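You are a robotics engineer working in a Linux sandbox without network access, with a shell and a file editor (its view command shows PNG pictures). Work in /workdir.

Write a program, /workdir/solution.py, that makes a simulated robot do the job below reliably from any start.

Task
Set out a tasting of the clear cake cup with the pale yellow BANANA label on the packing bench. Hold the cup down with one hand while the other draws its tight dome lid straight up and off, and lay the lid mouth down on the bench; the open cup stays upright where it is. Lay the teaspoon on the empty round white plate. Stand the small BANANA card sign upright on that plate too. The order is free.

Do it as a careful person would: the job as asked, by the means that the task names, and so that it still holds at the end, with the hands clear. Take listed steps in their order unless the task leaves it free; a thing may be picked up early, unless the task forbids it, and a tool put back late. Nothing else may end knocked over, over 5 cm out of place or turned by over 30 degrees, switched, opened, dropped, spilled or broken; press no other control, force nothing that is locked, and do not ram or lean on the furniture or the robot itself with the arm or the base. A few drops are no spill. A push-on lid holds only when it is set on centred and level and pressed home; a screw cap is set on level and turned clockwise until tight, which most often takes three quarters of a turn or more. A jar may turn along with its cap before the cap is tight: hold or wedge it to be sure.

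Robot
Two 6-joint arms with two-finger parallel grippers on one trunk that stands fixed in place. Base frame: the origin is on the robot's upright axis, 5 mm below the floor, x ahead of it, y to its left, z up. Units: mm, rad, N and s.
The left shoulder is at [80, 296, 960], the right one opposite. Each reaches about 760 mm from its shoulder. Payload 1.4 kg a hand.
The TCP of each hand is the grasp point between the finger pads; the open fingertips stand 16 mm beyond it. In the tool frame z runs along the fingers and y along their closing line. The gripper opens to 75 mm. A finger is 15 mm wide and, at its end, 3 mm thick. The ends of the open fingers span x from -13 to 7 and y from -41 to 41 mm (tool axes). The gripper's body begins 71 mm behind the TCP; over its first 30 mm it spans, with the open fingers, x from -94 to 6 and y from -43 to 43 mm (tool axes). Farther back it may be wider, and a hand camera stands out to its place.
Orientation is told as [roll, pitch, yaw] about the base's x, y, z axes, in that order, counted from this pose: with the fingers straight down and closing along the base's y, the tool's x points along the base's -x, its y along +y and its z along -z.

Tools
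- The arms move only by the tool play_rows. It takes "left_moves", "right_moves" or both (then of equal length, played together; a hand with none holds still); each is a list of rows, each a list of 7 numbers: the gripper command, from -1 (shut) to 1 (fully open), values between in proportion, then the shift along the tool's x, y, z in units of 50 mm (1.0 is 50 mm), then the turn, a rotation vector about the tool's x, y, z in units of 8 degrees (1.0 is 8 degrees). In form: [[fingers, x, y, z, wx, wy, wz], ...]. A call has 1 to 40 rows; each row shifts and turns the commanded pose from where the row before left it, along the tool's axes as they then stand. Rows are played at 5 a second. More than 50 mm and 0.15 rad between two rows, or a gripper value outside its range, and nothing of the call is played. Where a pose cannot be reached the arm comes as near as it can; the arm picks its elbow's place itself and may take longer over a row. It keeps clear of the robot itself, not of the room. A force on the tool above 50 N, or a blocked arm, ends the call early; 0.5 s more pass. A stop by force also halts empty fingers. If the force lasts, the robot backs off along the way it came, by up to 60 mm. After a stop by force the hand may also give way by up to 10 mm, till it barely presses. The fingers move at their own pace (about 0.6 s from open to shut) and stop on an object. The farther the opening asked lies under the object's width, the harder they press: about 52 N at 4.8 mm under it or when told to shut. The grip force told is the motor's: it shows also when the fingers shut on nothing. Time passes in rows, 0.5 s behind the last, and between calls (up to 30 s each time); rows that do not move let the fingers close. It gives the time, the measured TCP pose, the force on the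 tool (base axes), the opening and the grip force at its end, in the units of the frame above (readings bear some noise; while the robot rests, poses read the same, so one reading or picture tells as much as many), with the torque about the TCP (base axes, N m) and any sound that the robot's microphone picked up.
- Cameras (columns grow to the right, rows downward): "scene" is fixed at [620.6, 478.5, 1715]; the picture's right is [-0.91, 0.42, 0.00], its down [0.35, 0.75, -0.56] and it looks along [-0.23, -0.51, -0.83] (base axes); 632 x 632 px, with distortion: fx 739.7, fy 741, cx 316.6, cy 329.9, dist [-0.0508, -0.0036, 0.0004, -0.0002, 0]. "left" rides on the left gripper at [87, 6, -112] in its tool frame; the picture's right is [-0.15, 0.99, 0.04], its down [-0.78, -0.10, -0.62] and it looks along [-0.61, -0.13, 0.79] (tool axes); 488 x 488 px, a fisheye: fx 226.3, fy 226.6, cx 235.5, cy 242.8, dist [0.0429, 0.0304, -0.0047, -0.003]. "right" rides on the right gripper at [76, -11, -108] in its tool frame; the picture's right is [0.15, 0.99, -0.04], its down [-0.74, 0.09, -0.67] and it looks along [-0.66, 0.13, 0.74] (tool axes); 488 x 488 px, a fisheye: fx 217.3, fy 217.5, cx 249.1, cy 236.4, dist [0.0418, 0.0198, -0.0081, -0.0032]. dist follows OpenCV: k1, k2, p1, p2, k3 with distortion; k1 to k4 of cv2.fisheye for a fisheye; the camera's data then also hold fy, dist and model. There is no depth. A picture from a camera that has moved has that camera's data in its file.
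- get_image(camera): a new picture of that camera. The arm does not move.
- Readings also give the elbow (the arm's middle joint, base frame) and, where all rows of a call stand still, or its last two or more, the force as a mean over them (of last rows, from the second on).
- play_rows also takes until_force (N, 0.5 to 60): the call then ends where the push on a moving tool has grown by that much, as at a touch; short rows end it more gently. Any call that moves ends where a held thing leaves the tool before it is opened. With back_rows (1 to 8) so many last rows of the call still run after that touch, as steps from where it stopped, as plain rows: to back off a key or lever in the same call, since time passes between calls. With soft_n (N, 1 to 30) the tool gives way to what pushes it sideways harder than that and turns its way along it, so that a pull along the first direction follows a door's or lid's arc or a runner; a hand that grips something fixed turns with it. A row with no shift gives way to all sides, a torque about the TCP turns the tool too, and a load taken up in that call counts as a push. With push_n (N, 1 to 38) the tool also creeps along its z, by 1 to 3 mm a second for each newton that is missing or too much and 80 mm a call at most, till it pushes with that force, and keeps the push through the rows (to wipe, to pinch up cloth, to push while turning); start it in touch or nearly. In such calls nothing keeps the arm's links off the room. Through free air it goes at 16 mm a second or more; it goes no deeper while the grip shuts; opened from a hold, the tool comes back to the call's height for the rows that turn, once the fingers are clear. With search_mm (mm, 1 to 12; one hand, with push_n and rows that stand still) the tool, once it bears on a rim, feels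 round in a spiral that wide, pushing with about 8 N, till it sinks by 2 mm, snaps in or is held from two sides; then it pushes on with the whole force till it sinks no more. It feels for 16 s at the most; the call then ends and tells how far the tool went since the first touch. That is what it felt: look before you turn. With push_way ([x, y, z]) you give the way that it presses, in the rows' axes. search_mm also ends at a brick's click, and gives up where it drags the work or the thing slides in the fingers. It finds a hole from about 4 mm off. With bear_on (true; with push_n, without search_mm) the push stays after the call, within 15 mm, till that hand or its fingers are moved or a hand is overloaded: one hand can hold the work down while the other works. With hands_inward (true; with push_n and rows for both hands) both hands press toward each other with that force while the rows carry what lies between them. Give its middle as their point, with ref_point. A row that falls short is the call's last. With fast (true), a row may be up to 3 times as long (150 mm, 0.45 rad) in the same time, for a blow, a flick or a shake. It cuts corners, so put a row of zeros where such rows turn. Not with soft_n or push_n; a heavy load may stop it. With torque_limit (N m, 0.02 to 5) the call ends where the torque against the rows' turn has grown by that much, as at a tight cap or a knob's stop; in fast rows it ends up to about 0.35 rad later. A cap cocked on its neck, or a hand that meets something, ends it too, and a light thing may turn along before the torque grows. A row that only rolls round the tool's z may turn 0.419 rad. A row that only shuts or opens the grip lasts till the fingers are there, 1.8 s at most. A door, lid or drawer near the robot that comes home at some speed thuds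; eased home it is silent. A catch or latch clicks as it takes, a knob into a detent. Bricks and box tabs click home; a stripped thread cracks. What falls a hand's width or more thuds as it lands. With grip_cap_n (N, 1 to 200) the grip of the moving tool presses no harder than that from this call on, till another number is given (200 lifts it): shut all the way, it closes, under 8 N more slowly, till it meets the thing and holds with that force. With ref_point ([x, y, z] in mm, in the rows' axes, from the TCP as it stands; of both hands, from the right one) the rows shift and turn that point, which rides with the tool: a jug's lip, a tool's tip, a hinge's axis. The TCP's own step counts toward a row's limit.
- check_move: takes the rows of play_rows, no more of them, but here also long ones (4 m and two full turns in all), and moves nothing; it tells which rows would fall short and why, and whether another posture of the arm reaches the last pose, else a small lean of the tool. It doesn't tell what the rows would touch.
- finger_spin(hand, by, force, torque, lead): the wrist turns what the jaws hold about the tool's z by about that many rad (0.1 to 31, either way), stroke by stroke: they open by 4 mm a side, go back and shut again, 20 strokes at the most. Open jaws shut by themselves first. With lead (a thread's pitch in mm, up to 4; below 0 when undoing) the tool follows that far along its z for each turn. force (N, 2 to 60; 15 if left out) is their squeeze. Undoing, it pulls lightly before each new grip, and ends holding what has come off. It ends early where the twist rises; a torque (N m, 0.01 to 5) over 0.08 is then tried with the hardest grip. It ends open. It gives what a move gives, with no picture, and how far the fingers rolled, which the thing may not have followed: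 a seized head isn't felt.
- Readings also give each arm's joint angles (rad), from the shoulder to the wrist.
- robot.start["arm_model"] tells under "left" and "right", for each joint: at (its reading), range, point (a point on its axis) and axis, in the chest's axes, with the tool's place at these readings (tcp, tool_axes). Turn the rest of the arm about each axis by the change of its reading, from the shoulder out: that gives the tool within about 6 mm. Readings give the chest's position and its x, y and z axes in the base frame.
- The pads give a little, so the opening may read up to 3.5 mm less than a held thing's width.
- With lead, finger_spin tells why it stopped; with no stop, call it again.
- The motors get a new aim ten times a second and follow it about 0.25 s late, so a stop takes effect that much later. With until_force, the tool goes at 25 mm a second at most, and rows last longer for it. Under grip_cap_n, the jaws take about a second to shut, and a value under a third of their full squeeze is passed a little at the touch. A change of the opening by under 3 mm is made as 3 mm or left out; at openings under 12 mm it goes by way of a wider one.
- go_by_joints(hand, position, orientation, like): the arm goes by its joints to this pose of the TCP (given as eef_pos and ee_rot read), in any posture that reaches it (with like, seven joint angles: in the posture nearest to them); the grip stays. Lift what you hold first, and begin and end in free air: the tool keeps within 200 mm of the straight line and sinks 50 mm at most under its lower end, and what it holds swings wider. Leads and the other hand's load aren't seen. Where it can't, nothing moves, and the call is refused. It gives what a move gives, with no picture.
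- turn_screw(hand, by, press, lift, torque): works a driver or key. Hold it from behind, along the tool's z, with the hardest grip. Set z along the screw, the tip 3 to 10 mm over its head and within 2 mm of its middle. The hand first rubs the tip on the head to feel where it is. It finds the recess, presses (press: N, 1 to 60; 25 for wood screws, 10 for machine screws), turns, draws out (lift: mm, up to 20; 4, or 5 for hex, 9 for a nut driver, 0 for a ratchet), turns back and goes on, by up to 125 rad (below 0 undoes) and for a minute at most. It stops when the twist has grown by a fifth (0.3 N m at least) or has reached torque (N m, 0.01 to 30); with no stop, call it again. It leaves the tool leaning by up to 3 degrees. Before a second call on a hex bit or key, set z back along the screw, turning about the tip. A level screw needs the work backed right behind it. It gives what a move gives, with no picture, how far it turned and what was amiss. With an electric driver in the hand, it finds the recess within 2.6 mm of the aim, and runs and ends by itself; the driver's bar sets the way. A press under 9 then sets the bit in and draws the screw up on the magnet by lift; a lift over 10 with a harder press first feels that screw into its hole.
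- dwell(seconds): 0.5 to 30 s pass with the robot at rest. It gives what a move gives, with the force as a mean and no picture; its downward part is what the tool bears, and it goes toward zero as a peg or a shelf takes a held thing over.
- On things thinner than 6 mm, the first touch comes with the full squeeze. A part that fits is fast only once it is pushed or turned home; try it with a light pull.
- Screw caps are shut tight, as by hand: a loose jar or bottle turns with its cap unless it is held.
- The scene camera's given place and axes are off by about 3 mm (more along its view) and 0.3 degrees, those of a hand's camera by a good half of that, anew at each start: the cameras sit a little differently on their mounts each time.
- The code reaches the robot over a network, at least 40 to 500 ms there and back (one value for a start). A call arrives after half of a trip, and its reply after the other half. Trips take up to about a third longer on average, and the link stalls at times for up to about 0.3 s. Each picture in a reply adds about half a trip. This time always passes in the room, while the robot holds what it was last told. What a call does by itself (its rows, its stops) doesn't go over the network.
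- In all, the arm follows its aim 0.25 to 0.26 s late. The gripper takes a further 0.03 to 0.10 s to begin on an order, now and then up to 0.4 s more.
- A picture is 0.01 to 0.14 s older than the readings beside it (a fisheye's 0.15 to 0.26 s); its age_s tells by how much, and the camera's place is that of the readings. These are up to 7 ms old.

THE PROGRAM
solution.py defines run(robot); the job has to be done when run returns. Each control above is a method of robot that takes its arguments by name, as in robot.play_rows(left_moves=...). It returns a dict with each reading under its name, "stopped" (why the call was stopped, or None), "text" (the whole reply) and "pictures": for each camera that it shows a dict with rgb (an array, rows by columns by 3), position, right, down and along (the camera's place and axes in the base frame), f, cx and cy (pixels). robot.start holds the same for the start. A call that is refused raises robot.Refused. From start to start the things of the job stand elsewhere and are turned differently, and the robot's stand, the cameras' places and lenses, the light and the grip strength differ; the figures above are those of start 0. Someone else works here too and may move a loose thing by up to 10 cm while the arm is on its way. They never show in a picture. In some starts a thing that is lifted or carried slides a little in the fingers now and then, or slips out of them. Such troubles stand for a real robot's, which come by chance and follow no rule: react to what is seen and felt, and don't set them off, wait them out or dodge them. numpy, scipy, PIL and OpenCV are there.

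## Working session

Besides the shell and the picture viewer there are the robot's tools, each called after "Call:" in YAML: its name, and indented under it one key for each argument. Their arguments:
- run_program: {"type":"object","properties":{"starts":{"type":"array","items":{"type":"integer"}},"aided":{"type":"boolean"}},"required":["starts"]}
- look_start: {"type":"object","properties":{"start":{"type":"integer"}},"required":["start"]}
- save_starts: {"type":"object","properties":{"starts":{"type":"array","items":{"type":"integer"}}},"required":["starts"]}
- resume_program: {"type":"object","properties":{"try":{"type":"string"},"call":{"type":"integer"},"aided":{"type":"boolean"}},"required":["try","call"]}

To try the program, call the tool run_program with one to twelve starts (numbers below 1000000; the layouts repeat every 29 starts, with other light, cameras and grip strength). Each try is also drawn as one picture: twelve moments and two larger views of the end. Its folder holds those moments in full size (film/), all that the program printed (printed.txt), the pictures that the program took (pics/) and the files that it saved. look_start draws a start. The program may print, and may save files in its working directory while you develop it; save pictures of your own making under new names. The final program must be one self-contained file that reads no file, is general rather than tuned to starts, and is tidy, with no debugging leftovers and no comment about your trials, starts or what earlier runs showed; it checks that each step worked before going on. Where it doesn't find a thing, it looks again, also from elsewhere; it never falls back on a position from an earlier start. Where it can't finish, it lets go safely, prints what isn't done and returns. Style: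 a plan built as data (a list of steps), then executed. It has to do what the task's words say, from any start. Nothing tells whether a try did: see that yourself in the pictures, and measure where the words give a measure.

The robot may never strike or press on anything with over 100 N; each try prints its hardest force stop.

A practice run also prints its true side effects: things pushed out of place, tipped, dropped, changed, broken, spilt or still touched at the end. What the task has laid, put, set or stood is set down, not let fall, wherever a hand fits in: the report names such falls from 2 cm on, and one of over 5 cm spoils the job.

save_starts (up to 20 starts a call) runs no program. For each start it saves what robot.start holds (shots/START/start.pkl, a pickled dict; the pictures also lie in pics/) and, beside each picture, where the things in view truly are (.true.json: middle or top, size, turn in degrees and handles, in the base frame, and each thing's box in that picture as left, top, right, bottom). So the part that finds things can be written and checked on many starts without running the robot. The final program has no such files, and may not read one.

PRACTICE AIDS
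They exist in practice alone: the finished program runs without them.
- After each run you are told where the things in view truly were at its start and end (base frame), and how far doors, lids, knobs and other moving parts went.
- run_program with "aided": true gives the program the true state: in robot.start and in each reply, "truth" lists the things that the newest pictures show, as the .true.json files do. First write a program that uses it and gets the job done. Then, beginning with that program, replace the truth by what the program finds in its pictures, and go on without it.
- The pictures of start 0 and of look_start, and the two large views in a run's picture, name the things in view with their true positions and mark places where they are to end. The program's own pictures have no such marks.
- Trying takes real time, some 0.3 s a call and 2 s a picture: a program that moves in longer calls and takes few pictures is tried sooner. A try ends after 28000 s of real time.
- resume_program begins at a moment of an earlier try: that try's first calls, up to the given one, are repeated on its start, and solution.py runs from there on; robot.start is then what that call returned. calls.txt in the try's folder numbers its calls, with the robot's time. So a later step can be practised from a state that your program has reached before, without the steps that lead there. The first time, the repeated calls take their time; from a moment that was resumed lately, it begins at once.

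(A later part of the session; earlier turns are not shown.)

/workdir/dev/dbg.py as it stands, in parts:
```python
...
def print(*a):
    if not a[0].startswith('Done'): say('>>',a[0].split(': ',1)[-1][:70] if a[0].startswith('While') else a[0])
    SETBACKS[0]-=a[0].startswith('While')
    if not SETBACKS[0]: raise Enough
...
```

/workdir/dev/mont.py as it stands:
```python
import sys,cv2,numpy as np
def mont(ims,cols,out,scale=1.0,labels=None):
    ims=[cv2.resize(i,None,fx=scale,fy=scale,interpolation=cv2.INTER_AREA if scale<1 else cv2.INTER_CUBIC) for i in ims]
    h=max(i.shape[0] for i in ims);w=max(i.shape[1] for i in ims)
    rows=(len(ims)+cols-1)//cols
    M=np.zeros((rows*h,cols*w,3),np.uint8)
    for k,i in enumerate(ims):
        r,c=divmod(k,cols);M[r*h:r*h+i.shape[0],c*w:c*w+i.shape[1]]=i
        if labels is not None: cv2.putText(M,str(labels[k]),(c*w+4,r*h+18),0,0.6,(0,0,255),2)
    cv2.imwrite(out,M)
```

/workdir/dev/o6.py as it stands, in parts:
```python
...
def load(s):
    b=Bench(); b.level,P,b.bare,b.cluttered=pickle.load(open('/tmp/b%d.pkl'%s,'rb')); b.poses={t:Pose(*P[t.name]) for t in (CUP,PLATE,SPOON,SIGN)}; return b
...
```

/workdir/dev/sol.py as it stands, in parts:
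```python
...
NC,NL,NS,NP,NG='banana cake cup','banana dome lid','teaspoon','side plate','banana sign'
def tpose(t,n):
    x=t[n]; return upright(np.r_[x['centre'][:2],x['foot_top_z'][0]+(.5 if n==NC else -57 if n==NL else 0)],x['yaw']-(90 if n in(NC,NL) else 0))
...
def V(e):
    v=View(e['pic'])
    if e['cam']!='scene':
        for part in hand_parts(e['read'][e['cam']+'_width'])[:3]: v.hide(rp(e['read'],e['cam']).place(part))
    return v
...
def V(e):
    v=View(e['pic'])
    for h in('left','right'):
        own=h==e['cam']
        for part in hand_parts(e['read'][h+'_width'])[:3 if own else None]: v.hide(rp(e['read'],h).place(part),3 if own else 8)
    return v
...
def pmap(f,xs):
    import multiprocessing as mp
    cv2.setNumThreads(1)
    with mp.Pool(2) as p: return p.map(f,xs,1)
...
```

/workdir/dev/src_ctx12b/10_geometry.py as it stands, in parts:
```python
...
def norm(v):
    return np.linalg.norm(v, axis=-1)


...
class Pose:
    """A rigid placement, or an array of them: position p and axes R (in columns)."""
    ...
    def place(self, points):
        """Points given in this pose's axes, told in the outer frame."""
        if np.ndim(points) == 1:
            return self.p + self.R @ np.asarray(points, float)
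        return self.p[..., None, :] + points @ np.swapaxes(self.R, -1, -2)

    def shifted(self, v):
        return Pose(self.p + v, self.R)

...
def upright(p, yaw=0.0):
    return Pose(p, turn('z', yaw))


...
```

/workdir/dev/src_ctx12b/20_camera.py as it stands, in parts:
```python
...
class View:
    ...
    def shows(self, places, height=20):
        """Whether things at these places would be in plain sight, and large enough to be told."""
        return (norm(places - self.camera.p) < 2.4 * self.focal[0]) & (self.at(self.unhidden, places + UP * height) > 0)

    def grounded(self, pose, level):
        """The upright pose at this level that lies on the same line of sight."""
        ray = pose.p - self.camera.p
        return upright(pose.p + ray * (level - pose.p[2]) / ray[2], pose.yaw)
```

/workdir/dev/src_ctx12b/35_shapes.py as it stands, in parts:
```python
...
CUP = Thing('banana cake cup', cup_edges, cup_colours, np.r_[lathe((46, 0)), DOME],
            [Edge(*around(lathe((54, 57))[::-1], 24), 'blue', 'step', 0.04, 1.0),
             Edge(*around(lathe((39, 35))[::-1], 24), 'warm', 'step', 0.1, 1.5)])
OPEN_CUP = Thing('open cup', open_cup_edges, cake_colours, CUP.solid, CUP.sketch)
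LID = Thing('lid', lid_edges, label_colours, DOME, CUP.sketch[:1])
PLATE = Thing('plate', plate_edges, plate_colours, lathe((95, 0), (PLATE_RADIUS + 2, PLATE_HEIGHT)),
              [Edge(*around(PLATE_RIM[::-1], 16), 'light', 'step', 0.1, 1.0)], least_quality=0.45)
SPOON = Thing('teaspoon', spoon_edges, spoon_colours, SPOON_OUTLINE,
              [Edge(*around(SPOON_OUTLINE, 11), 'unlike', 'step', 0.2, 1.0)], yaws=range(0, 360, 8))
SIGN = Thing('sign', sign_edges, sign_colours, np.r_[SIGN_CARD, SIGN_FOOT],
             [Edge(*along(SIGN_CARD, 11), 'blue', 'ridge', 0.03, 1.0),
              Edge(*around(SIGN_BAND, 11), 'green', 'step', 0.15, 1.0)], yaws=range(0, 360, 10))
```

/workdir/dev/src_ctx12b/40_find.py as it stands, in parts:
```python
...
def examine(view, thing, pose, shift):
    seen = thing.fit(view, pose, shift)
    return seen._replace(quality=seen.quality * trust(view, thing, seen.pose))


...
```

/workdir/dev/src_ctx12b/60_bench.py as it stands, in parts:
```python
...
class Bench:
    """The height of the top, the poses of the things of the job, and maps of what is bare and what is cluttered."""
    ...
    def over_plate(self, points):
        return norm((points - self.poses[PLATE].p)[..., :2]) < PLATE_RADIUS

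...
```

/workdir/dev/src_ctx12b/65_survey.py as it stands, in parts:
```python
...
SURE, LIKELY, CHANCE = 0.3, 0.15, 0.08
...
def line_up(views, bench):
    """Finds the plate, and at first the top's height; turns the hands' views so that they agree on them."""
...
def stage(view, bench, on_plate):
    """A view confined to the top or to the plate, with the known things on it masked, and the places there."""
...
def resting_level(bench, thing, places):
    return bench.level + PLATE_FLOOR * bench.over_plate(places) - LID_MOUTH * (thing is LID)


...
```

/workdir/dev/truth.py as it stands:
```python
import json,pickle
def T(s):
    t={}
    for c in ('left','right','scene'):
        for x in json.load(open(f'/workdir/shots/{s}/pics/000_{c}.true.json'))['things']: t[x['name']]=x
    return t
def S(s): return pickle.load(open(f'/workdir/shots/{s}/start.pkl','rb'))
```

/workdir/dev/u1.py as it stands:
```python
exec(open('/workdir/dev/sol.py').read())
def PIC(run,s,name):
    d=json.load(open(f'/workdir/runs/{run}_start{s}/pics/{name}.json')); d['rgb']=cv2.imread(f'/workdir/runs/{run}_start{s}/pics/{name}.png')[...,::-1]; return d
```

```bash
cd /workdir && cat src/70_transfer.py src/75_handle.py; cat dev/w4.py
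```

```text
# ---------------------------------------------------------------- planning the spoon's and the sign's way to the plate

PAD = np.array([-3.0, 0.0, 8.0])
HAND_CAMERA = np.array([82.0, 0.0, -110.0])
THINNEST = 1.2

# A thing is pinched at one of its `points`, the likeliest first, in the plane through its x axis that leans by `lean`;
# the fingers may meet that plane up to `play` degrees aslant. It is set down with a `gentle` squeeze, at one of the
# `offsets` from the plate's middle, and the fingers then open by `parting`.
Handling = namedtuple('Handling', 'points lean play opening gentle offsets parting')
HANDLING = {SPOON: Handling(vector((-5, 12, -25, -42), 0, 10), 0, 20, 34, 6, (39,), 13),
            SIGN: Handling(vector((0, -20, 20), -4, 35), SIGN_LEAN, 36, 48, 20, (12, 18, 24, 30), 22)}
Transfer = namedtuple('Transfer', 'cost arm grasp held spot')


def short_of(poses, mm):
    """The poses from which the hand comes down to these, halfway between straight down and along its fingers."""
    return poses.shifted(mm * unit(UP - poses.R[..., 2]))


def vantage(thing, grasps):
    """From where the hand looks before it grasps. The sign shows poorly edge-on, so it is viewed from its front."""
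    stations = short_of(grasps, 65)
    lacking = np.maximum(85 - (stations.place(HAND_CAMERA) - SIGN_CARD.mean(0)) @ SIGN_FRONT, 0) * (thing is SIGN)
    return stations.shifted(lacking[..., None] * SIGN_FRONT)


def strain(arm, poses):
    """A cost that grows as the joints near their limits, and is infinite out of reach."""
    spare = slack(arm.side, poses)
    return np.where(spare > 0, np.maximum(22 - spare, 0) ** 2 / 12, np.inf)


def awkwardness(bench, arm, poses, opening, ignored):
    """The cost of working at each pose: strain there and on the way in, crowding, and nearness to the top."""
    cost = strain(arm, poses) + 0.3 * strain(arm, short_of(poses, 60))
    reached = np.isfinite(cost)
    headroom = poses[reached].place(np.concatenate(hand_parts(opening)[2:]))[..., 2].min(-1) - bench.level
    headroom -= PLATE_HEIGHT * (PLATE in ignored)
    cost[reached] += bench.crowding(poses[reached].place(hand_points(opening)), ignored)
    cost[reached] += np.where(headroom > 6, np.maximum(30 - headroom, 0), np.inf)
    return cost


def grasps_of(thing, skews=(0,), slants=(0,)):
    """Hand poses on a thing, with costs: a row for each way of holding it, a column for each way of meeting it."""
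    how = HANDLING[thing]
    point, side, down = combinations(np.arange(len(how.points)), (0, 180), np.arange(30, 151, 5))
    skew, slant = combinations(skews, slants)
    aligned = Pose(R=turn('z', side) @ pointing(0, down)) @ Pose(-PAD)
    met = Pose(how.points[point, None], turn('z', skew) @ turn('x', slant * how.play - how.lean))
    holding = (down - 90) ** 2 / 80 + norm(how.points[point] - how.points[0]) ** 2 / 25
    return met @ aligned[:, None], holding[:, None] + skew ** 2 / 20 + 70 * slant ** 2


def plan_transfer(arms, bench, thing):
    """The easiest way to take a thing to the plate, or else to a spot from which the rest of the way is easy."""
    opening, (held, _) = HANDLING[thing].opening, grasps_of(thing)
    grasps, grasp_costs = grasps_of(thing, np.arange(-50, 51, 10), np.linspace(-1, 1, 9))
    lookouts = bench.poses[thing] @ vantage(thing, grasps)
    grasp_costs += bench.crowding(lookouts.place(hand_points(opening)[::2]), [thing]) / 2
    grasp_costs += sum(50 * np.exp(-(norm(lookouts.place(HAND_CAMERA) - eye) / 50) ** 2) for eye in bench.spent_views)
    taking = {arm: awkwardness(bench, arm, bench.poses[thing] @ grasps, opening, [thing]) + grasp_costs
              + np.maximum(-slack(arm.side, lookouts), 0) for arm in arms}

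    def easiest(spots, leaving):
        costs = {arm: taking[arm].min(1) + leaving[arm].min(1) for arm in arms}
        arm = min(arms, key=lambda arm: costs[arm].min())
        k = np.argmin(costs[arm])
        grasp, spot = grasps[k, np.argmin(taking[arm][k])], spots[np.argmin(leaving[arm][k])]
        return Transfer(costs[arm][k], arm, grasp, held[k, 0], spot)

    spots, costs = spots_on_plate(bench, thing)
    serving = {arm: awkwardness(bench, arm, spots @ held, opening, [thing, PLATE]) + costs for arm in arms}
    direct = easiest(spots, serving)
    spots, costs = spots_on_the_way(bench, thing)
    if direct.cost < 150 or not len(costs):
        return direct
    regrasps, regrasp_costs = grasps_of(thing, (-40, -20, 0, 20, 40))
    onward = [(awkwardness(bench, arm, spots[:, None, None] @ regrasps, opening, [thing]) + regrasp_costs).min(2)
              + serving[arm].min(1) for arm in arms]
    costs += np.min(onward, (0, 2)) + 30
    relayed = easiest(spots, {arm: awkwardness(bench, arm, spots @ held, opening, [thing]) + costs for arm in arms})
    return min(direct, relayed, key=lambda plan: plan.cost)


def ground_plan(thing):
    return around(thing.solid, 6)[0] * (1, 1, 0)


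def spots_on_plate(bench, thing):
    """Poses beside the plate's middle, with a cost for nearing its rim or what is already on it.

    Lying crosswise costs too, as the hands could hardly set the other thing alongside.
    """
    yaw, side, offset = combinations(np.arange(0, 360, 10), (72, 90, 108, 252, 270, 288), HANDLING[thing].offsets)
    middle = bench.poses[PLATE].p
    spots = upright(middle + offset[:, None] * heading(yaw + side), yaw)
    extent = norm(spots.place(ground_plan(thing)) - middle).max(-1)
    costs = (extent - extent.min()) ** 2 / 3 + 40 * heading(yaw)[:, 1] ** 2
    for other in bench.poses.keys() & HANDLING.keys() - {thing}:
        gaps = spots.place(ground_plan(thing))[:, :, None] - bench.poses[other].place(ground_plan(other))
        costs += np.maximum(24 - norm(gaps[..., :2]).min((1, 2)), 0) ** 2 / 3
    return spots.raised(PLATE_FLOOR), costs - costs.min()


def bare_places(bench, thing, radius):
    """Places on the top for a thing of this radius, with a cost for want of room."""
    room = cv2.distanceTransform(bench.bare.astype(np.uint8), cv2.DIST_L2, 5)[::3, ::3] * CELL
    places, room = bench.places[::3, ::3][room > radius], room[room > radius]
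    nearby = places[:, None] + lathe((radius + 15, 0), (radius / 2, 0))[::4]
    return places, np.maximum(radius + 40 - room, 0) ** 2 / 10 + bench.crowding(nearby, [thing])


def spots_on_the_way(bench, thing):
    """Poses on the top, near both arms, at which a thing can be left to be taken anew."""
    places, costs = bare_places(bench, thing, 40)
    distances = np.sum([norm(places - shoulder) for shoulder in SHOULDER.values()], 0)
    place, yaw = combinations(np.argsort(costs + distances)[:75:3], np.arange(0, 360, 20))
    spots = upright(places[place], yaw)
    return spots, bench.crowding(spots.place(1.2 * ground_plan(thing)), [thing])


# ---------------------------------------------------------------- taking and setting down

def track(view, thing, pose):
    """Where a thing that is expected at about this pose shows in a view; None if it doesn't."""
    best, sight = thing.fit(view, pose, 6), pose.p - view.camera.p
    across = unit(np.cross(sight, UP))
    for aside, step in ((0.09, 60), (0.18, 36)):
        if best.quality < thing.least_quality + 0.1:
            for x, y, _ in aside * heading(np.arange(0, 360, step)):
                nearby = pose.shifted(x * across * norm(sight) + y * np.cross(sight, across))
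                best = max(best, thing.fit(view, nearby, 6), key=lambda seen: seen.quality)
    if thing is SIGN:  # its long edges fit nearly as well when they are slid along themselves
        slid = [thing.fit(view, best.pose @ Pose((x, 0, 0)), 4) for x in (-20, 0, 20)]
        best = max(best, *slid, key=lambda seen: seen.quality)
    return best.pose if best.quality > thing.least_quality and thing.colours(view, best.pose) > 0.3 else None


def close_in(arm, thing, pose, stations, within=2.5):
    """Takes the hand through poses told in the thing's axes, steering by its camera. Returns the pose as seen."""
    for station in stations:
        arm.reach(pose @ station, within)
        pose = track(arm.view(), thing, pose)
        if pose is None:
            raise Setback(f'the {thing.name} is not where it was')
    return pose


def take(bench, thing, plan):
    arm, pose = plan.arm, bench.poses.pop(thing)
    arm.opening, lookout = HANDLING[thing].opening, vantage(thing, plan.grasp)
    bench.spent_views.append((pose @ lookout).place(HAND_CAMERA))
    arm.travel(pose @ lookout, bench.high_road)
    pose = close_in(arm, thing, pose, [lookout])
    if thing is SPOON:
        pose = close_in(arm, thing, pose, [short_of(plan.grasp, 35)])
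        arm.reach(pose @ plan.grasp.raised(10))
        arm.touch_down(pose @ plan.grasp)
    else:
        arm.reach(pose @ short_of(plan.grasp, 68), within=4)  # one finger has to cross the card's top edge
        arm.reach(pose @ short_of(plan.grasp, 42), within=4)
        arm.reach(pose @ plan.grasp, within=2.5)
    arm.grip(0)
    if arm.width < THINNEST:
        raise Setback(f'the fingers missed the {thing.name}')
    bench.spent_views.clear()
    arm.carry(thing, plan.held)
    arm.budge(55 * UP, 8)


def release(arm, parting=22):
    arm.load = NO_LOAD
    arm.grip(min(arm.width + parting, FULL_OPENING))
    arm.follow([arm.command.raised(20), short_of(arm.command, 55).raised(20)], 10)


def set_down(bench, thing, plan):
    arm, plate = plan.arm, bench.poses[PLATE]
    final = plate.inverse() @ plan.spot @ plan.held
    arm.travel(plate @ final.raised(45), bench.high_road if thing is SPOON else bench.low_road, pace=20)
    if bench.over_plate(plan.spot.p):
        plate = close_in(arm, PLATE, plate, [final.raised(45), final.raised(25)])
    arm.grip(0, HANDLING[thing].gentle)
    arm.reach(plate @ final.raised(14))
    arm.touch_down(plate @ final)
    bench.poses[thing] = plan.spot
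    release(arm, HANDLING[thing].parting)


def put_on_plate(thing, body, bench):
    plan = plan_transfer(body.arms, bench, thing)
    if np.isinf(plan.cost):
        raise Setback(f'no hand can take the {thing.name}')
    take(bench, thing, plan)
    set_down(bench, thing, plan)


def let_go(body, bench):
    """Puts back what a hand still carries, and takes both hands up and away."""
    for arm in reversed(body.arms):
        with suppress(Setback):
            if len(arm.load):
                arm.travel(arm.loaded_at.raised(30), bench.low_road, pace=20)
                arm.reach(arm.loaded_at.raised(15))
                arm.touch_down(arm.loaded_at)
        with suppress(Setback):
            if arm.pose.p[2] < bench.level + CLUTTER_HEIGHT + 30:
                release(arm)
exec(open('/workdir/dev/sol.py').read())
import re
E={'sign':[],'teaspoon':[]}
for d in sorted(sum([glob.glob('/workdir/runs/'+a+'*/') for a in sys.argv[1:]],[])):
    try: L=pickle.load(open(d+'log.pkl','rb')); T=open(d+'dbg.txt').read().split('\n')
    except Exception: continue
    for i,l in enumerate(T):
        m=re.match(r'take (\d+) (\w+) (\w+) cost (\d+) dn (\d+) spot \[(.*)\] (.*)',l)
        if not m or not any('release' in x for x in T[i+1:i+3]): continue
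        n=int(m[1]); spot=upright(np.array(m[6].split(),float),float(m[7])); N=NG if m[2]=='sign' else NS
        try: b=[e for e in L if 'bench' in e and e['n']<=n][-1]; a=[e for e in L if 'bench' in e and e['n']>n][0]
        except IndexError: continue
        pl=b['bench']['plate'][0]
        if norm((spot.p-pl)[:2])>60: continue
        t=tpose(a['truth'],N); tp=tpose(a['truth'],NP)
        e=((t.p-tp.p)-(spot.p-pl))@spot.R
        sv=((a['bench'][m[2]][0]-a['bench']['plate'][0])-(t.p-tp.p))@spot.R if m[2] in a['bench'] else [np.nan]*2
        r=[x for x in L if x['n']>n and x['tag']=='set_down'][0]; H=rp(r['read'],m[3]); s=np.sign(-H.R[:,0]@spot.R[:,0])
        E[m[2]].append((e[0]*s,e[1],e[1]*s*(1 if m[3]=='right' else -1),wrap(t.yaw-spot.yaw),sv[0],sv[1],int(m[5]),norm((spot.p-pl)[:2])))
for k,v in E.items():
    v=np.array(v); print(k,len(v),'fwd,y,yhand,yaw,svx,svy,dn,off'); print(np.nanpercentile(v,[3,16,50,84,97],axis=0))
    print('corr fwd~dn',np.polyfit(v[:,6],v[:,0],1))
```

```bash
cd /workdir && cat src/80_lid.py src/85_open.py
```

```text
# ---------------------------------------------------------------- planning how to open the cup

# The cup and its lid are wider than the hands open. Both have ten flats, one of them under the label. One hand pinches
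# the lid at the edge of its crown while the other holds the cup's wall. A cup that is just beyond the right arm, or
# turned the wrong way, first gets a nudge. The nudge, the hold and the pinch are poses in the cup's axes.
Opening = namedtuple('Opening', 'cost nudge holder hold puller pinch')
CORNERS = np.arange(18, 360, 36)
CROWN_HEIGHT, CROWN_WIDTH = 91.5, 54.5
CORNER_WIDTH = 64.0  # fingers that close farther than this slide off the cup's wall
SHOVE = 25  # how far the holding hand pushes the cup as the lid lets go


def crown_grip(way, down):
    return upright((0, 0, 0), way) @ Pose((7, 0, CROWN_HEIGHT), pointing(0, down)) @ Pose((-5, 0, -16))


LAYING = crown_grip(0, 31)


def way_of(pose):
    return unit(pose.R[..., 2] * (1, 1, 0))


def backed(pose, back, up=0.0):
    return pose.shifted(UP * up - way_of(pose) * back)


def hand_costs(bench, costs, poses):
    """Adds the cost of crowding to those of the poses that can be reached."""
    reached = np.isfinite(costs)
    costs[reached] += 0.5 * bench.crowding(poses[reached].place(hand_points(FULL_OPENING)), [CUP, OPEN_CUP, LID])
    return costs


def pinch_costs(bench, arm, poses):
    return hand_costs(bench, strain(arm, backed(poses, -3, 10)), poses)


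def hold_costs(bench, arm, poses):
    spare = slack(arm.side, poses)
    return hand_costs(bench, np.where(spare > -4, 4 * np.maximum(7 - spare, 0), np.inf), poses)


def corner_holds(body, bench, cups):
    """The left hand grips the wall across a corner, low down so that the lid clears its fingers at the pop."""
    off, down, lean = combinations((-5, 0, 5), (45, 48, 52), (-7, 0, 7))
    axes, low = turn('x', lean) @ pointing(0, down, 180), np.array([0, 5, 10])
    holds = upright((0, 0, 0), CORNERS[:, None] + off) @ Pose((-28, 0, 30), axes) @ Pose((-3, 0, -16))
    pinches = crown_grip(CORNERS[:, None] + 108, 19 - low)
    holding = hold_costs(bench, body.left, cups @ holds) + np.abs(lean) + 2 * np.abs(off) + np.abs(down - 47) / 2
    pinching = pinch_costs(bench, body.right, cups @ pinches) + low / 2
    return body.left, holds, holding, body.right, pinches, pinching


def fingertip_holds(body, bench, cups):
    """The stretched right arm's shut fingertips bear on a flat: a weaker hold, but one that reaches farther."""
    down = np.array([4, 9])
    holds = upright((0, 0, 0), CORNERS[:, None] + 90) @ Pose((-48, 0, 45), pointing(0, down, -90)) @ Pose((3, 0, -16))
    pinches = crown_grip(CORNERS[:, None], 20)
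    wrist_yaw = joints_for('right', cups @ holds)[..., 4]
    holding = hold_costs(bench, body.right, cups @ holds) + 45 + down + np.abs(wrist_yaw - 7) / 2
    return body.right, holds, holding, body.left, pinches, pinch_costs(bench, body.left, cups @ pinches)


def plan_opening(body, bench, place):
    """The easiest way to open the cup, if it stands at this place, that keeps it near where it first stood."""
    cup, noted = Pose(place, bench.poses[CUP].R), bench.poses[CUP]
    home = (bench.cup_home or noted).shifted(place - noted.p)
    x, y, turns = combinations(np.arange(-32, 17, 8), np.arange(-32, 33, 8), np.arange(-18, 19, 3))
    cups, slide = upright(place + vector(x, y, 0), cup.yaw + turns), np.hypot(x, y)

    def straying(places):
        return np.maximum(norm(places - home.p) - 25, 0) ** 2 / 5

    nudging = 14 * (slide + np.abs(turns) > 0) + slide / 2 + np.abs(turns) / 4
    nudging += straying(cups.p) + np.maximum(np.abs(wrap(cups.yaw - home.yaw)) - 15, 0) ** 2 / 2
    options = []
    for scheme in (corner_holds, fingertip_holds):
        holder, holds, holding, puller, pinches, pinching = scheme(body, bench, cups[:, None, None])
        holding += straying(cups.p[:, None, None] + SHOVE * way_of(cups[:, None, None] @ holds))
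        costs = holding.min(2) + pinching.min(2) + nudging[:, None]
        k, corner = np.unravel_index(np.argmin(costs), costs.shape)
        hold, pinch = holds[corner, np.argmin(holding[k, corner])], pinches[corner, np.argmin(pinching[k, corner])]
        options.append(Opening(costs[k, corner], cup.inverse() @ cups[k], holder, hold, puller, pinch))
    plan = min(options, key=lambda option: option.cost)
    if np.isinf(plan.cost):
        raise Setback('the two hands cannot both reach the cup')
    return plan


def spot_for_lid(bench, arm, near):
    """The lid's pose on a bare place, turned the way that the hand should come."""
    places, costs = bare_places(bench, LID, LID_RADIUS)
    ways = azimuth(places - SHOULDER[arm.side])[:, None] + np.arange(-45, 46, 15)
    spots = upright(places[:, None] - UP * LID_MOUTH, ways)
    costs = (costs + norm(places - near) / 6)[:, None] + awkwardness(bench, arm, spots @ LAYING, FULL_OPENING, [LID])
    if not np.isfinite(costs).any():
        raise Setback('there is no bare place for the lid within reach')
    return spots[np.unravel_index(np.argmin(costs), costs.shape)]


# ---------------------------------------------------------------- opening the cup

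def approach(bench, arm, thing, grasp):
    """Brings the hand to where a grasp on the cup, or on a lid lying on it, begins. Returns the pose as seen."""
    station, pose = backed(grasp, 45, 35), bench.poses[CUP if thing is CUP else OPEN_CUP]
    arm.travel(pose @ station, bench.low_road)
    return close_in(arm, thing, pose, [station])


def holds_lid(arm):
    return arm.width > CROWN_WIDTH - 2.5


def pinch_crown(bench, arm, thing, pinch):
    """The fingers start low on the dome and ride up to the crown's edge. Returns the pose as this hand sees it."""
    arm.opening = FULL_OPENING
    pose = approach(bench, arm, thing, pinch)
    for depth in (5, 7.5, 3.5):
        pose = close_in(arm, thing, pose, [backed(pinch, 5, 9)])
        arm.reach(pose @ pinch.raised(-depth), within=1.2, nudges=5)
        arm.grip(CROWN_WIDTH - 5, 3)
        with suppress(Slip):
            arm.budge(-8 * UP)
        arm.grip(CROWN_WIDTH - 8)
        if holds_lid(arm):
            return pose
        arm.grip(FULL_OPENING)
    raise Setback('the fingers find no hold on the lid')


def leave_lid(arm):
    arm.load = NO_LOAD
    arm.grip(FULL_OPENING)
    arm.follow([arm.command.raised(30), backed(arm.command, 40, 75)], 10)


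def easiest_pinch(bench, arm, poses):
    """A grip on the crown that suits the arm with the lid at all of these poses."""
    corner, down = combinations(CORNERS, (20, 27, 34))
    pinches = crown_grip(corner, down)
    costs = sum(pinch_costs(bench, arm, pose @ pinches) for pose in poses) + down
    if np.isinf(costs.min()):
        raise Setback('the lid is out of reach')
    return pinches[np.argmin(costs)]


def nudge_cup(body, bench, nudge):
    """Slides and turns the shut cup by its lid. Should the lid come loose at that, it is laid aside at once."""
    arm, cup = body.left, bench.poses[CUP]
    pinch = easiest_pinch(bench, arm, [cup, cup @ nudge])
    seen = pinch_crown(bench, arm, CUP, pinch)
    if not body.heard_pop:
        arm.ease_off()
        start = arm.pose.shifted(((seen @ pinch).p - arm.pose.p) * (1, 1, 0))
        pivot, bench.poses[CUP] = Pose(seen.p, cup.R), cup @ nudge
        arm.reach(pivot @ nudge @ pivot.inverse() @ start, within=2.5, pace=4, nudges=4)
    if body.heard_pop:
        bench.note_cup_open()
        lift_lid(bench, arm, pinch)
    else:
        leave_lid(arm)


def take_hold(arm, cup, hold):
    """The fingertips have to get under the lid's flange. They tend to rise on the way in, most on a stretched arm."""
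    cup = close_in(arm, CUP, cup, [backed(hold, 45, 35)], within=1.5)
    for dip in (0, 3, 6) if arm.opening else (5, 10, 15):
        cup = close_in(arm, CUP, cup, [backed(hold, 20, 2)], within=1.5)
        arm.glide(cup @ hold.raised(-dip))
        arm.reach(cup @ hold, within=1.2, nudges=4)
        if arm.pose.p[2] < (cup @ hold).p[2] + 5:
            return
        arm.glide(cup @ backed(hold, 30))
    raise Setback('the fingers find no hold on the cup')


class Tug:
    """The two hands at work on the cup: they `pull` it and its lid apart, and `lean` on each other for friction (N)."""

    def __init__(self, body, holder, puller):
        self.body, self.holder, self.puller = body, holder, puller
        self.at_rest = {arm: arm.command for arm in body.arms}
        self.gripping = holder.opening > 0
        along = way_of(puller.pose)
        self.upward = UP - 0.2 * self.gripping * along
        self.across = unit(np.cross(along, np.cross(way_of(holder.pose), along)))
        self.lever = holder.pose.place((0, 0, 16)) - puller.pose.place((5, 0, 10))
        self.highest = puller.pose.p[2] + 28
        self.lean, self.pull, self.slips = 3, 0, 0

    @property
    def hopeless(self):
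        return not holds_lid(self.puller) or self.pull > 19 or self.slips > 13 or self.puller.pose.p[2] > self.highest

    @property
    def slippage(self):
        return self.puller.pose.p[2] - self.holder.pose.p[2] - self.holder.width

    def exert(self, rows):
        """Both hands shift toward the holding one, lest it spring far at the pop. Tells whether they had room."""
        holder, puller = self.holder, self.puller
        drawing = self.pull * self.upward - self.lean * self.across
        holding = 0.55 * self.pull * UP - 2 * self.across - drawing
        aims = {puller: straining(puller.side, self.at_rest[puller], drawing, np.cross(self.lever, drawing)),
                holder: straining(holder.side, self.at_rest[holder], holding)}
        give = 1.5 * (3 - self.lean) * self.gripping * self.across
        with suppress(Slip):
            return self.body.sweep({arm: aim.shifted(give) for arm, aim in aims.items()}, rows)
        return True

    def clasp(self):
        if self.gripping:
            self.holder.grip(CORNER_WIDTH, self.lean + 2)
            self.holder.opening = max(self.holder.width - 3.5, CORNER_WIDTH)

    def lean_harder(self, by):
        self.lean = min(self.lean + by, 12 if self.gripping else 24)

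    def pull_apart(self):
        """Pulls ever harder till the lid pops, and leans harder whenever the hold on the cup slips."""
        self.exert(6)
        self.clasp()
        while not self.body.heard_pop and not self.hopeless:
            before = self.slippage
            if not self.exert(2):
                self.lean_harder(-0.5)
                self.pull += 0.25
            elif self.slippage < before + 1.5 or self.pull < 2:
                self.lean_harder(min(self.slips / 4, 1) if self.gripping else 0.5)
                self.pull += 0.5
            elif not self.body.heard_pop:
                self.lean_harder(1.5)
                self.slips += 1
                self.clasp()

    def part(self):
        """Lifts the lid if it is off, and takes the holding hand away."""
        holder, puller = self.holder, self.puller
        aims = {puller: self.at_rest[puller].raised(70 * self.body.heard_pop), holder: backed(self.at_rest[holder], 10)}
        with suppress(Slip):
            self.body.sweep(aims, 12)
        if self.gripping:
            holder.open_wide()
        holder.follow([backed(holder.command, 35, 15), backed(holder.command, 70, 70)], 12)


def draw_lid(body, bench, plan):
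    holder, puller = plan.holder, plan.puller
    holder.opening = FULL_OPENING if holder is body.left else 0
    cup = approach(bench, holder, CUP, plan.hold)
    pinch_crown(bench, puller, CUP, plan.pinch)
    take_hold(holder, cup, plan.hold)
    puller.carry(LID, plan.pinch)
    tug = Tug(body, holder, puller)
    with suppress(Setback):
        tug.pull_apart()
    with suppress(Setback):
        tug.part()
    if not body.heard_pop:
        puller.load = NO_LOAD
        raise Setback('the lid did not come off')
    bench.note_cup_open()
    holder.travel(PARKED[holder.side], bench.high_road)


def lay_lid(bench, arm, spot):
    """The lid's far edge lands first; under a light grip it then swings level. A pat frees it if it clings."""
    if not holds_lid(arm):
        arm.load = NO_LOAD
        raise Slip('the lid has slipped out of the fingers')
    final = spot @ LAYING
    arm.travel(final.raised(45), bench.low_road, pace=15)
    arm.reach(final.raised(35), within=4, nudges=3)
    arm.touch_down(final)
    arm.grip(CROWN_WIDTH - 8, 6)
    arm.budge(-6 * UP)
    arm.budge(14 * UP)
    arm.grip(FULL_OPENING)
    arm.budge(-16 * UP)
    arm.budge(12 * UP)
    bench.poses[LID] = spot
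    leave_lid(arm)


def lift_lid(bench, arm, pinch):
    """Takes a loose lid that the hand has pinched from the cup to the bench."""
    spot = spot_for_lid(bench, arm, bench.poses[OPEN_CUP].p)
    arm.carry(LID, pinch)
    arm.budge(55 * UP)
    lay_lid(bench, arm, spot)


def open_cup(body, bench):
    """The right arm's reach is tight, so the plan goes by where its own camera sees the cup."""
    plan = plan_opening(body, bench, bench.poses[CUP].p)
    seen = approach(bench, body.right, CUP, plan.pinch if plan.puller is body.right else plan.hold)
    plan, bench.cup_home = plan_opening(body, bench, seen.p), bench.cup_home or bench.poses[CUP]
    if max(plan.nudge.gap(Pose())) > 1:
        body.right.travel(PARKED['right'], bench.low_road)
        nudge_cup(body, bench, plan.nudge)
    if not bench.lid_is_off:
        spot = spot_for_lid(bench, plan.puller, seen.p)
        draw_lid(body, bench, plan)
        lay_lid(bench, plan.puller, spot)


def move_lid(body, bench):
    """Takes a lid that has fallen back onto the cup to the bench."""
    pinch = easiest_pinch(bench, body.left, [bench.poses[OPEN_CUP]])
    pinch_crown(bench, body.left, LID, pinch)
    lift_lid(bench, body.left, pinch)
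```

```bash
cd /workdir && cat dev/sol.py dev/mk.sh; echo ----; cat dev/w6.py; echo ----; cat dev/w7.py; ls runs | tail -30
```

```text
import glob,sys,pickle,time,json
sys.path.insert(0,'/workdir/dev')
for _f in sorted(glob.glob('/workdir/src/[0-9]*.py')): exec(compile(open(_f).read(),_f,'exec'))
from truth import T as TR,S as ST
from mont import mont
np.set_printoptions(precision=1, suppress=True, linewidth=200)
NC,NL,NS,NP,NG='banana cake cup','banana dome lid','teaspoon','side plate','banana sign'
def tpose(t,n):
    x=t[n]; return upright(np.r_[x['centre'][:2],x['foot_top_z'][0]+(.5 if n==NC else -57 if n==NL else 0)],x['yaw']-(90 if n in(NC,NL) else 0))
def LOG(run,s): return pickle.load(open(glob.glob(f'/workdir/runs/{run}_start{s}')[0]+'/log.pkl','rb'))
def rp(d,h): return Pose(d[h+'_eef_pos'],Rotation.from_euler('xyz',d[h+'_ee_rot']).as_matrix()@np.diag([-1,1,-1]))
def V(e):
    v=View(e['pic'])
    if e['cam']!='scene':
        for part in hand_parts(e['read'][e['cam']+'_width'])[:3]: v.hide(rp(e['read'],e['cam']).place(part))
    return v
def crop(v,p,mm,size=400,pts=None):
    c=v.pixels(p); r=max(8,int(mm*v.focal[0]/norm(p-v.camera.p))); S=size/(2*r)
    M=np.array([[S,0,size/2-S*c[0]],[0,S,size/2-S*c[1]]])
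    im=cv2.warpAffine(v.rgb[...,::-1].copy(),M,(size,size),flags=cv2.INTER_CUBIC)
    if pts is not None:
        for u in (v.pixels(pts)-c)*S+size/2: cv2.circle(im,(int(round(u[0])),int(round(u[1]))),1,(0,0,255),-1)
    return im
def epts(v,shape,p): return p.place(np.concatenate([e.points for e in shape(p.inverse().place(v.camera.p))]))
def MOV(run,s): return pickle.load(open(f'/workdir/runs/{run}_start{s}/moves.pkl','rb'))
def V(e):
    v=View(e['pic'])
    for h in('left','right'):
        own=h==e['cam']
        for part in hand_parts(e['read'][h+'_width'])[:3 if own else None]: v.hide(rp(e['read'],h).place(part),3 if own else 8)
    return v
def say(*a): pass
def pmap(f,xs):
    import multiprocessing as mp
    cv2.setNumThreads(1)
    with mp.Pool(2) as p: return p.map(f,xs,1)
def BENCH(run,s,k=0):
    L=LOG(run,s); i=[i for i,e in enumerate(L) if 'bench' in e][k]; views=[V(e) for e in L[i-2:i+1]]; b=Bench()
    P={th:Pose(*L[i]['bench'][th.name]) for th in (CUP,OPEN_CUP,LID,PLATE,SPOON,SIGN) if th.name in L[i]['bench']}
    b.poses=dict(P); b.level=P[PLATE].p[2]; line_up(views,b); b.poses=P; chart(views,b); return b
class FA:
    def __init__(s,side): s.side=side
class FB:
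    left,right=arms=FA('left'),FA('right')
#!/bin/bash
# usage: mk.sh [experiment.py]
cd /workdir
if [ -n "$1" ]; then cat src/[0-9]*.py dev/dbg.py dev/$1 > solution.py; else cat src/[0-9]*.py > solution.py; fi
python3 -m py_compile solution.py && wc -l solution.py
----
exec(open('/workdir/dev/u1.py').read())
ims=[]
for tri in ('266 268 271','303 305 308','356 358 361','402 404 407','442 444 447','484 486 489'):
    views=[View(PIC('093',247,a+'_'+c)) for a,c in zip(tri.split(),('scene','left','right'))]
    b=Bench(); line_up(views,b); b.poses[SPOON]=upright((559,-74,918),-35); b.poses[SIGN]=upright((545,-135,918),-23)
    locate(views,b,SPOON); locate(views,b,SIGN); P=b.poses[SIGN]; c=b.poses[PLATE].p
    print(c,'sign',P.inverse().place(c)[:2],round(P.yaw),int(norm((P.place(SIGN.solid)-c)[:,:2]).max()),SIGN in b.certain,'spoon',(b.poses[SPOON].p-c)[:2],round(b.poses[SPOON].yaw))
    ims.append(crop(views[0],c,110,250,P.place(SIGN.solid)))
mont(ims,6,'/workdir/dev/z.png')
----
exec(open('/workdir/dev/u1.py').read())
ims=[]
for tri in ('266 268 271','303 305 308'):
    views=[View(PIC('093',247,a+'_'+c)) for a,c in zip(tri.split(),('scene','left','right'))]
    b=Bench(); line_up(views,b); c=b.poses[PLATE].p; P=upright((545,-135,914),-23)
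    for v in views:
        s=examine(v,SIGN,P,7); f=SIGN.fit(v,P,7); pl=PLATE.fit(v,upright(c),7)
        print('%.2f %.2f'%(s.quality,f.quality),s.pose.p,v.grounded(s.pose,914).p,'plate',pl.pose.p,'%.2f'%pl.quality)
        ims.append(crop(v,c,110,250,epts(v,SIGN.shape,s.pose)[::3]))
mont(ims,6,'/workdir/dev/z.png')
082_start232
082_start233
082_start234
082_start235
082_start236
082_start237
082_start238
082_start239
083_start239
084_start239
085_start239
086_start239
087_start234
088_start234
089_start234
090_start234
091_start233
091_start238
092_start238
093_start240
093_start241
093_start242
093_start243
093_start244
093_start245
093_start246
093_start247
093_start248
093_start249
094_start240
```

```bash
cd /workdir && cat src/40_find.py; ls dev | tr '\n' ' '; cat dev/hooks*.py | head -120
```

```text
# ---------------------------------------------------------------- finding things in a picture

def confined(view, places):
    """A view cut down to the even surface on which most of these places lie, with its bare pixels and the others."""
    light = blur(np.log(cv2.medianBlur(view.rgb, 5).mean(-1) + 12), 1)
    even = (cv2.morphologyEx(light, cv2.MORPH_GRADIENT, disc(2)) < 0.085) & (view.unhidden > 0)
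    count, regions = cv2.connectedComponents(cv2.erode(even.astype(np.uint8), disc(2)), connectivity=4)
    hits = view.at(regions, places)
    sizes = np.bincount(hits, minlength=count) * (np.arange(count) > 0)
    shades = np.bincount(hits, view.at(light, places), count) / np.maximum(sizes, 1)
    alike = (sizes > 0.1 * sizes.max()) & (np.abs(shades - shades[np.argmax(sizes)]) < 0.25)
    view, bounds = copy(view), np.zeros_like(view.unhidden)
    view.bare = cv2.dilate(alike[regions].astype(np.float32), disc(3))
    if view.bare.any():
        cv2.fillConvexPoly(bounds, cv2.convexHull(cv2.findNonZero(view.bare)), 1)
    view.unhidden = view.unhidden * cv2.erode(bounds, disc(2))
    lines = cv2.morphologyEx(blur(view.layers['light'], 0.8), cv2.MORPH_GRADIENT, disc(1)) > 0.06
    view.foreground = np.argwhere(cv2.erode(view.unhidden, disc(3)) * (view.bare == 0) * lines)[:, ::-1]
    return view


def edge_maps(view, edge, tolerance):
    """For 16 directions of its normal: how well this kind of edge shows near each pixel, beyond the clutter there."""
    column, row = np.meshgrid(*[np.arange(-8.0, 9.0)] * 2)
    maps = []
    for x, y, _ in heading(np.arange(16) * 22.5):
        across, lengthwise = x * column + y * row, x * row - y * column
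        bells = [np.exp(-0.5 * ((across - offset) / 0.7) ** 2 - 0.5 * (lengthwise / 3) ** 2)
                 for offset in ((0, -3, 3) if edge.kind == 'ridge' else (-1.5, 1.5))]
        inside, *outside = [cv2.filter2D(view.layers[edge.layer], -1, bell / bell.sum()) for bell in bells]
        signal = (inside - np.max(outside, 0)) / edge.contrast
        signal = (signal if edge.kind == 'border' else np.maximum(signal, 0)) ** 2
        maps.append(cv2.dilate(signal / (1 + signal) * view.unhidden, disc(tolerance)))
    return np.array(maps) - 0.5 * blur(np.mean(maps, 0), 2 * tolerance)


def likely_poses(view, thing, places, calm):
    """For each yaw, the few distinct places at which the thing's sketch suits the picture best, with scores."""
    scores = np.zeros((len(thing.yaws), len(places)))
    slopes = np.moveaxis(view.pixels(places + np.eye(3)[:, None]) - view.pixels(places), 0, 1)
    for edge in thing.sketch:
        maps = edge_maps(view, edge, 3)
        for score, axes in zip(scores, turn('z', thing.yaws)):
            direction = np.round(azimuth(edge.tangents @ axes.T @ slopes) / 22.5 - 4).astype(int) % 16
            row, column = view.cells(places[:, None] + edge.points @ axes.T)
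            score += edge.weight * calm * maps[direction, row, column].sum(1)
    for score, yaw in zip(scores, thing.yaws):
        for _ in range(5):
            if score.max(initial=0) > 0:
                place = places[np.argmax(score)]
                yield score.max(), upright(place, yaw)
                score[norm(places - place) < 40] = 0


def trust(view, thing, pose):
    """Whether a pose has the thing's colours, and its outline covers the foreground near it; from 0 to 1."""
    corners = view.outline(pose.place(thing.solid))[:, 0]
    outward = unit(np.roll(corners, -1, 0) - corners)[:, ::-1] * (1, -1)
    near = view.foreground[np.all((view.foreground > corners.min(0) - 25) & (view.foreground < corners.max(0) + 25), 1)]
    outside = (near @ outward.T - np.sum(corners * outward, 1)).max(1)
    return thing.colours(view, pose) * (np.sum(outside < 4) + 20) / (np.sum(outside < 25) + 20)


def examine(view, thing, pose, shift):
    seen = thing.fit(view, pose, shift)
    return seen._replace(quality=seen.quality * trust(view, thing, seen.pose))


def search(view, thing, places):
    """Sightings of a thing that may stand at any of these places, the best first."""
    places = places[view.shows(places)]
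    ring = view.cells(places[:, None] + lathe((75, 10))[::3])
    calm = view.bare[ring].sum(1) / (view.unhidden[ring].sum(1) + 2)
    guesses = sorted(likely_poses(view, thing, places[calm > 0.25], np.minimum(calm[calm > 0.25], 1) ** 0.5),
                     key=lambda guess: -guess[0] * (trust(view, thing, guess[1]) + 0.1))
    return sorted((examine(view, thing, pose, 4) for _, pose in guesses[:10]), key=lambda seen: -seen.quality)
_x.py a1.py a2.py a3.py a4.py a5.py a6.py a7.py a8.py b1.py c1.py c2.py c2.sh c3.py d.sh dbg.py dbg_old.py e1.py e2.py e3.py e4.py e5.py e6.py e7.py ed.py f0.py f1.py f2.py f3.py g1.py g2.py g3.py g4.py g5.py g6.py g7.py g8.py h1.py h2.py h3.py h4.py h5.py h6.py h7.py h8.py h9.py i1.py i2.py i3.py i4.py i5.py i6.py i7.py i8.py i9.py inhand.pkl j1.py k1.py k2.py k3.py lib0.py lid_only.py list.txt m0.png m1.py m12.png m2.py m24.png m3.py m4.pkl m4.py mk.sh mont.py mv.py n1.py n2.py n3.py n4.py n5.py n6.py none.py o1.py o2.py o3.py o4.py o5.py o6.py o7.py old_80_lid.txt old_80_lid_s2.txt p1.py p2.py p3.py p4.py p5.py pics.py q1.py q2.py q3.py q4.py q5.py q6.py q7.py q8.py q9.py r.py show.py sol.py solution_093.py src_ctx10a src_ctx11a src_ctx12a src_ctx12b src_ctx7 src_ctx9 t1.py t10.py t11.tpl t12.tpl t2.py t3.py t4.tpl t5.tpl t6.tpl t7.tpl t8.tpl t9.py tc.py tl.py tr.py trk.py true_survey.py truth.py u1.py u2.py u3.py u4.py u5.py u6.py v3.py v5.py v6.py v7.py v8.py vis0.py w1.py w2.py w3.py w4.py w5.py w6.py w7.py x.sh z.png z20.png z24.png z_cup.png z_sign.png z_spoon.png cat: 'dev/hooks*.py': No such file or directory
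```

```bash
cd /workdir && cat > dev/x1.py <<'EOF'
exec(open('/workdir/dev/sol.py').read())
def job(d):
    out=[]
    try: L=pickle.load(open(d+'log.pkl','rb'))
    except Exception: return out
    idx=[i for i,e in enumerate(L) if 'bench' in e and 'truth' in e and e['truth']]
    for i in idx[:1]+idx[-1:]:
        try:
            views=[V(e) for e in L[i-2:i+1]]
            if [e['cam'] for e in L[i-2:i+1]]!=['scene','left','right']: continue
            b=Bench()
            P={th:Pose(*L[i]['bench'][th.name]) for th in (CUP,OPEN_CUP,LID,PLATE,SPOON,SIGN) if th.name in L[i]['bench']}
            b.poses=dict(P); b.level=P[PLATE].p[2]; line_up(views,b); P[PLATE]=b.poses[PLATE]
            tr=L[i]['truth']; off=P[PLATE].p-tpose(tr,NP).p
        except Exception as e: continue
        rs=np.random.RandomState(i)
        for th,N in ((SIGN,NG),(SPOON,NS)):
            if N not in tr: continue
            t=tpose(tr,N).shifted(off)
            if th not in P or norm((P[th].p-t.p)[:2])>45: continue
            b.poses={k:v for k,v in P.items() if k is not th}
            on=bool(b.over_plate(t.p)); level=resting_level(b,th,t.p)
            g=upright(np.r_[t.p[:2]+rs.randn(2)*6,level],P[th].yaw)
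            F=[]
            for v in views:
                v=stage(v,b,on)[0]
                if v.shows(g.place(th.solid.mean(0)),0):
                    s=examine(v,th,g,7); p=v.grounded(s.pose,level)
                    F.append((v.fisheye,max(s.quality-CHANCE,0),p.p[:2]-t.p[:2],p.yaw))
            out.append((d.split('/')[-2],i,th.name,on,F))
    return out
ds=[d for d in sorted(glob.glob('/workdir/runs/*/')) if int(d.split('/')[-2][:3])>=45]
R=sum(pmap(job,ds),[]); pickle.dump(R,open('/workdir/dev/x1.pkl','wb')); print(len(R))
EOF
time python3 dev/x1.py
```

```text
265
real	3m31.403s
user	6m51.156s
sys	0m3.639s
```

```bash
cd /workdir && cat > dev/x2.py <<'EOF'
import pickle,numpy as np
np.set_printoptions(precision=1,suppress=True,linewidth=200)
R=pickle.load(open('/workdir/dev/x1.pkl','rb'))
def best(F): return max(F,key=lambda f:f[1])[2]
def scene(k): return lambda F:max(F,key=lambda f:f[1]*(1 if f[0] else k))[2]
def medoid(k): return lambda F:min(F,key=lambda f:sum(g[1]*(1 if g[0] else k)*np.linalg.norm(f[2]-g[2]) for g in F))[2]
for name in ('sign','teaspoon'):
  for on in (False,True):
    S=[r for r in R if r[2]==name and r[3]==on and r[4]]
    print(name,on,len(S))
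    for n,f in dict(best=best,scene2=scene(2),scene3=scene(3),med=medoid(1),med15=medoid(1.5),med2=medoid(2)).items():
        e=np.array([np.linalg.norm(f(r[4])) for r in S]); print('  ',n,np.percentile(e,[50,84,95,100]),(e>15).sum())
EOF
python3 dev/x2.py
```

```text
sign False 73
   best [ 3.7  7.9 12.8 19.8] 4
   scene2 [ 2.4  5.1  8.  27. ] 1
   scene3 [ 2.4  5.1  8.  27. ] 1
   med [ 3.7  7.9 12.8 19.8] 4
   med15 [ 2.4  5.4  8.5 27. ] 2
   med2 [ 2.4  5.1  8.  27. ] 1
sign True 61
   best [ 4.9  8.6 17.2 39.9] 4
   scene2 [ 4.1  8.5 12.9 33.6] 3
   scene3 [ 3.8  7.3 10.7 27.5] 2
   med [ 4.2  8.2  9.8 33.6] 2
   med15 [ 3.3  8.5 12.9 33.6] 3
   med2 [ 3.8  7.3 10.7 27.5] 2
teaspoon False 67
   best [ 3.9  8.5 12.  16.6] 1
   scene2 [ 1.8  5.7  7.5 13.4] 0
   scene3 [ 1.7  6.  10.2 13.4] 0
   med [ 2.3  6.2  8.2 13.4] 0
   med15 [ 1.9  5.6  8.  13.4] 0
   med2 [ 1.9  4.9  7.4 13.4] 0
teaspoon True 62
   best [ 2.3  4.3  6.3 11.8] 0
   scene2 [ 2.3  5.2  6.6 11.8] 0
   scene3 [2.9 5.2 6.3 8. ] 0
   med [ 2.4  4.3  6.3 11.8] 0
   med15 [ 2.1  4.4  6.3 11.8] 0
   med2 [ 2.5  5.3  6.6 11.8] 0
```

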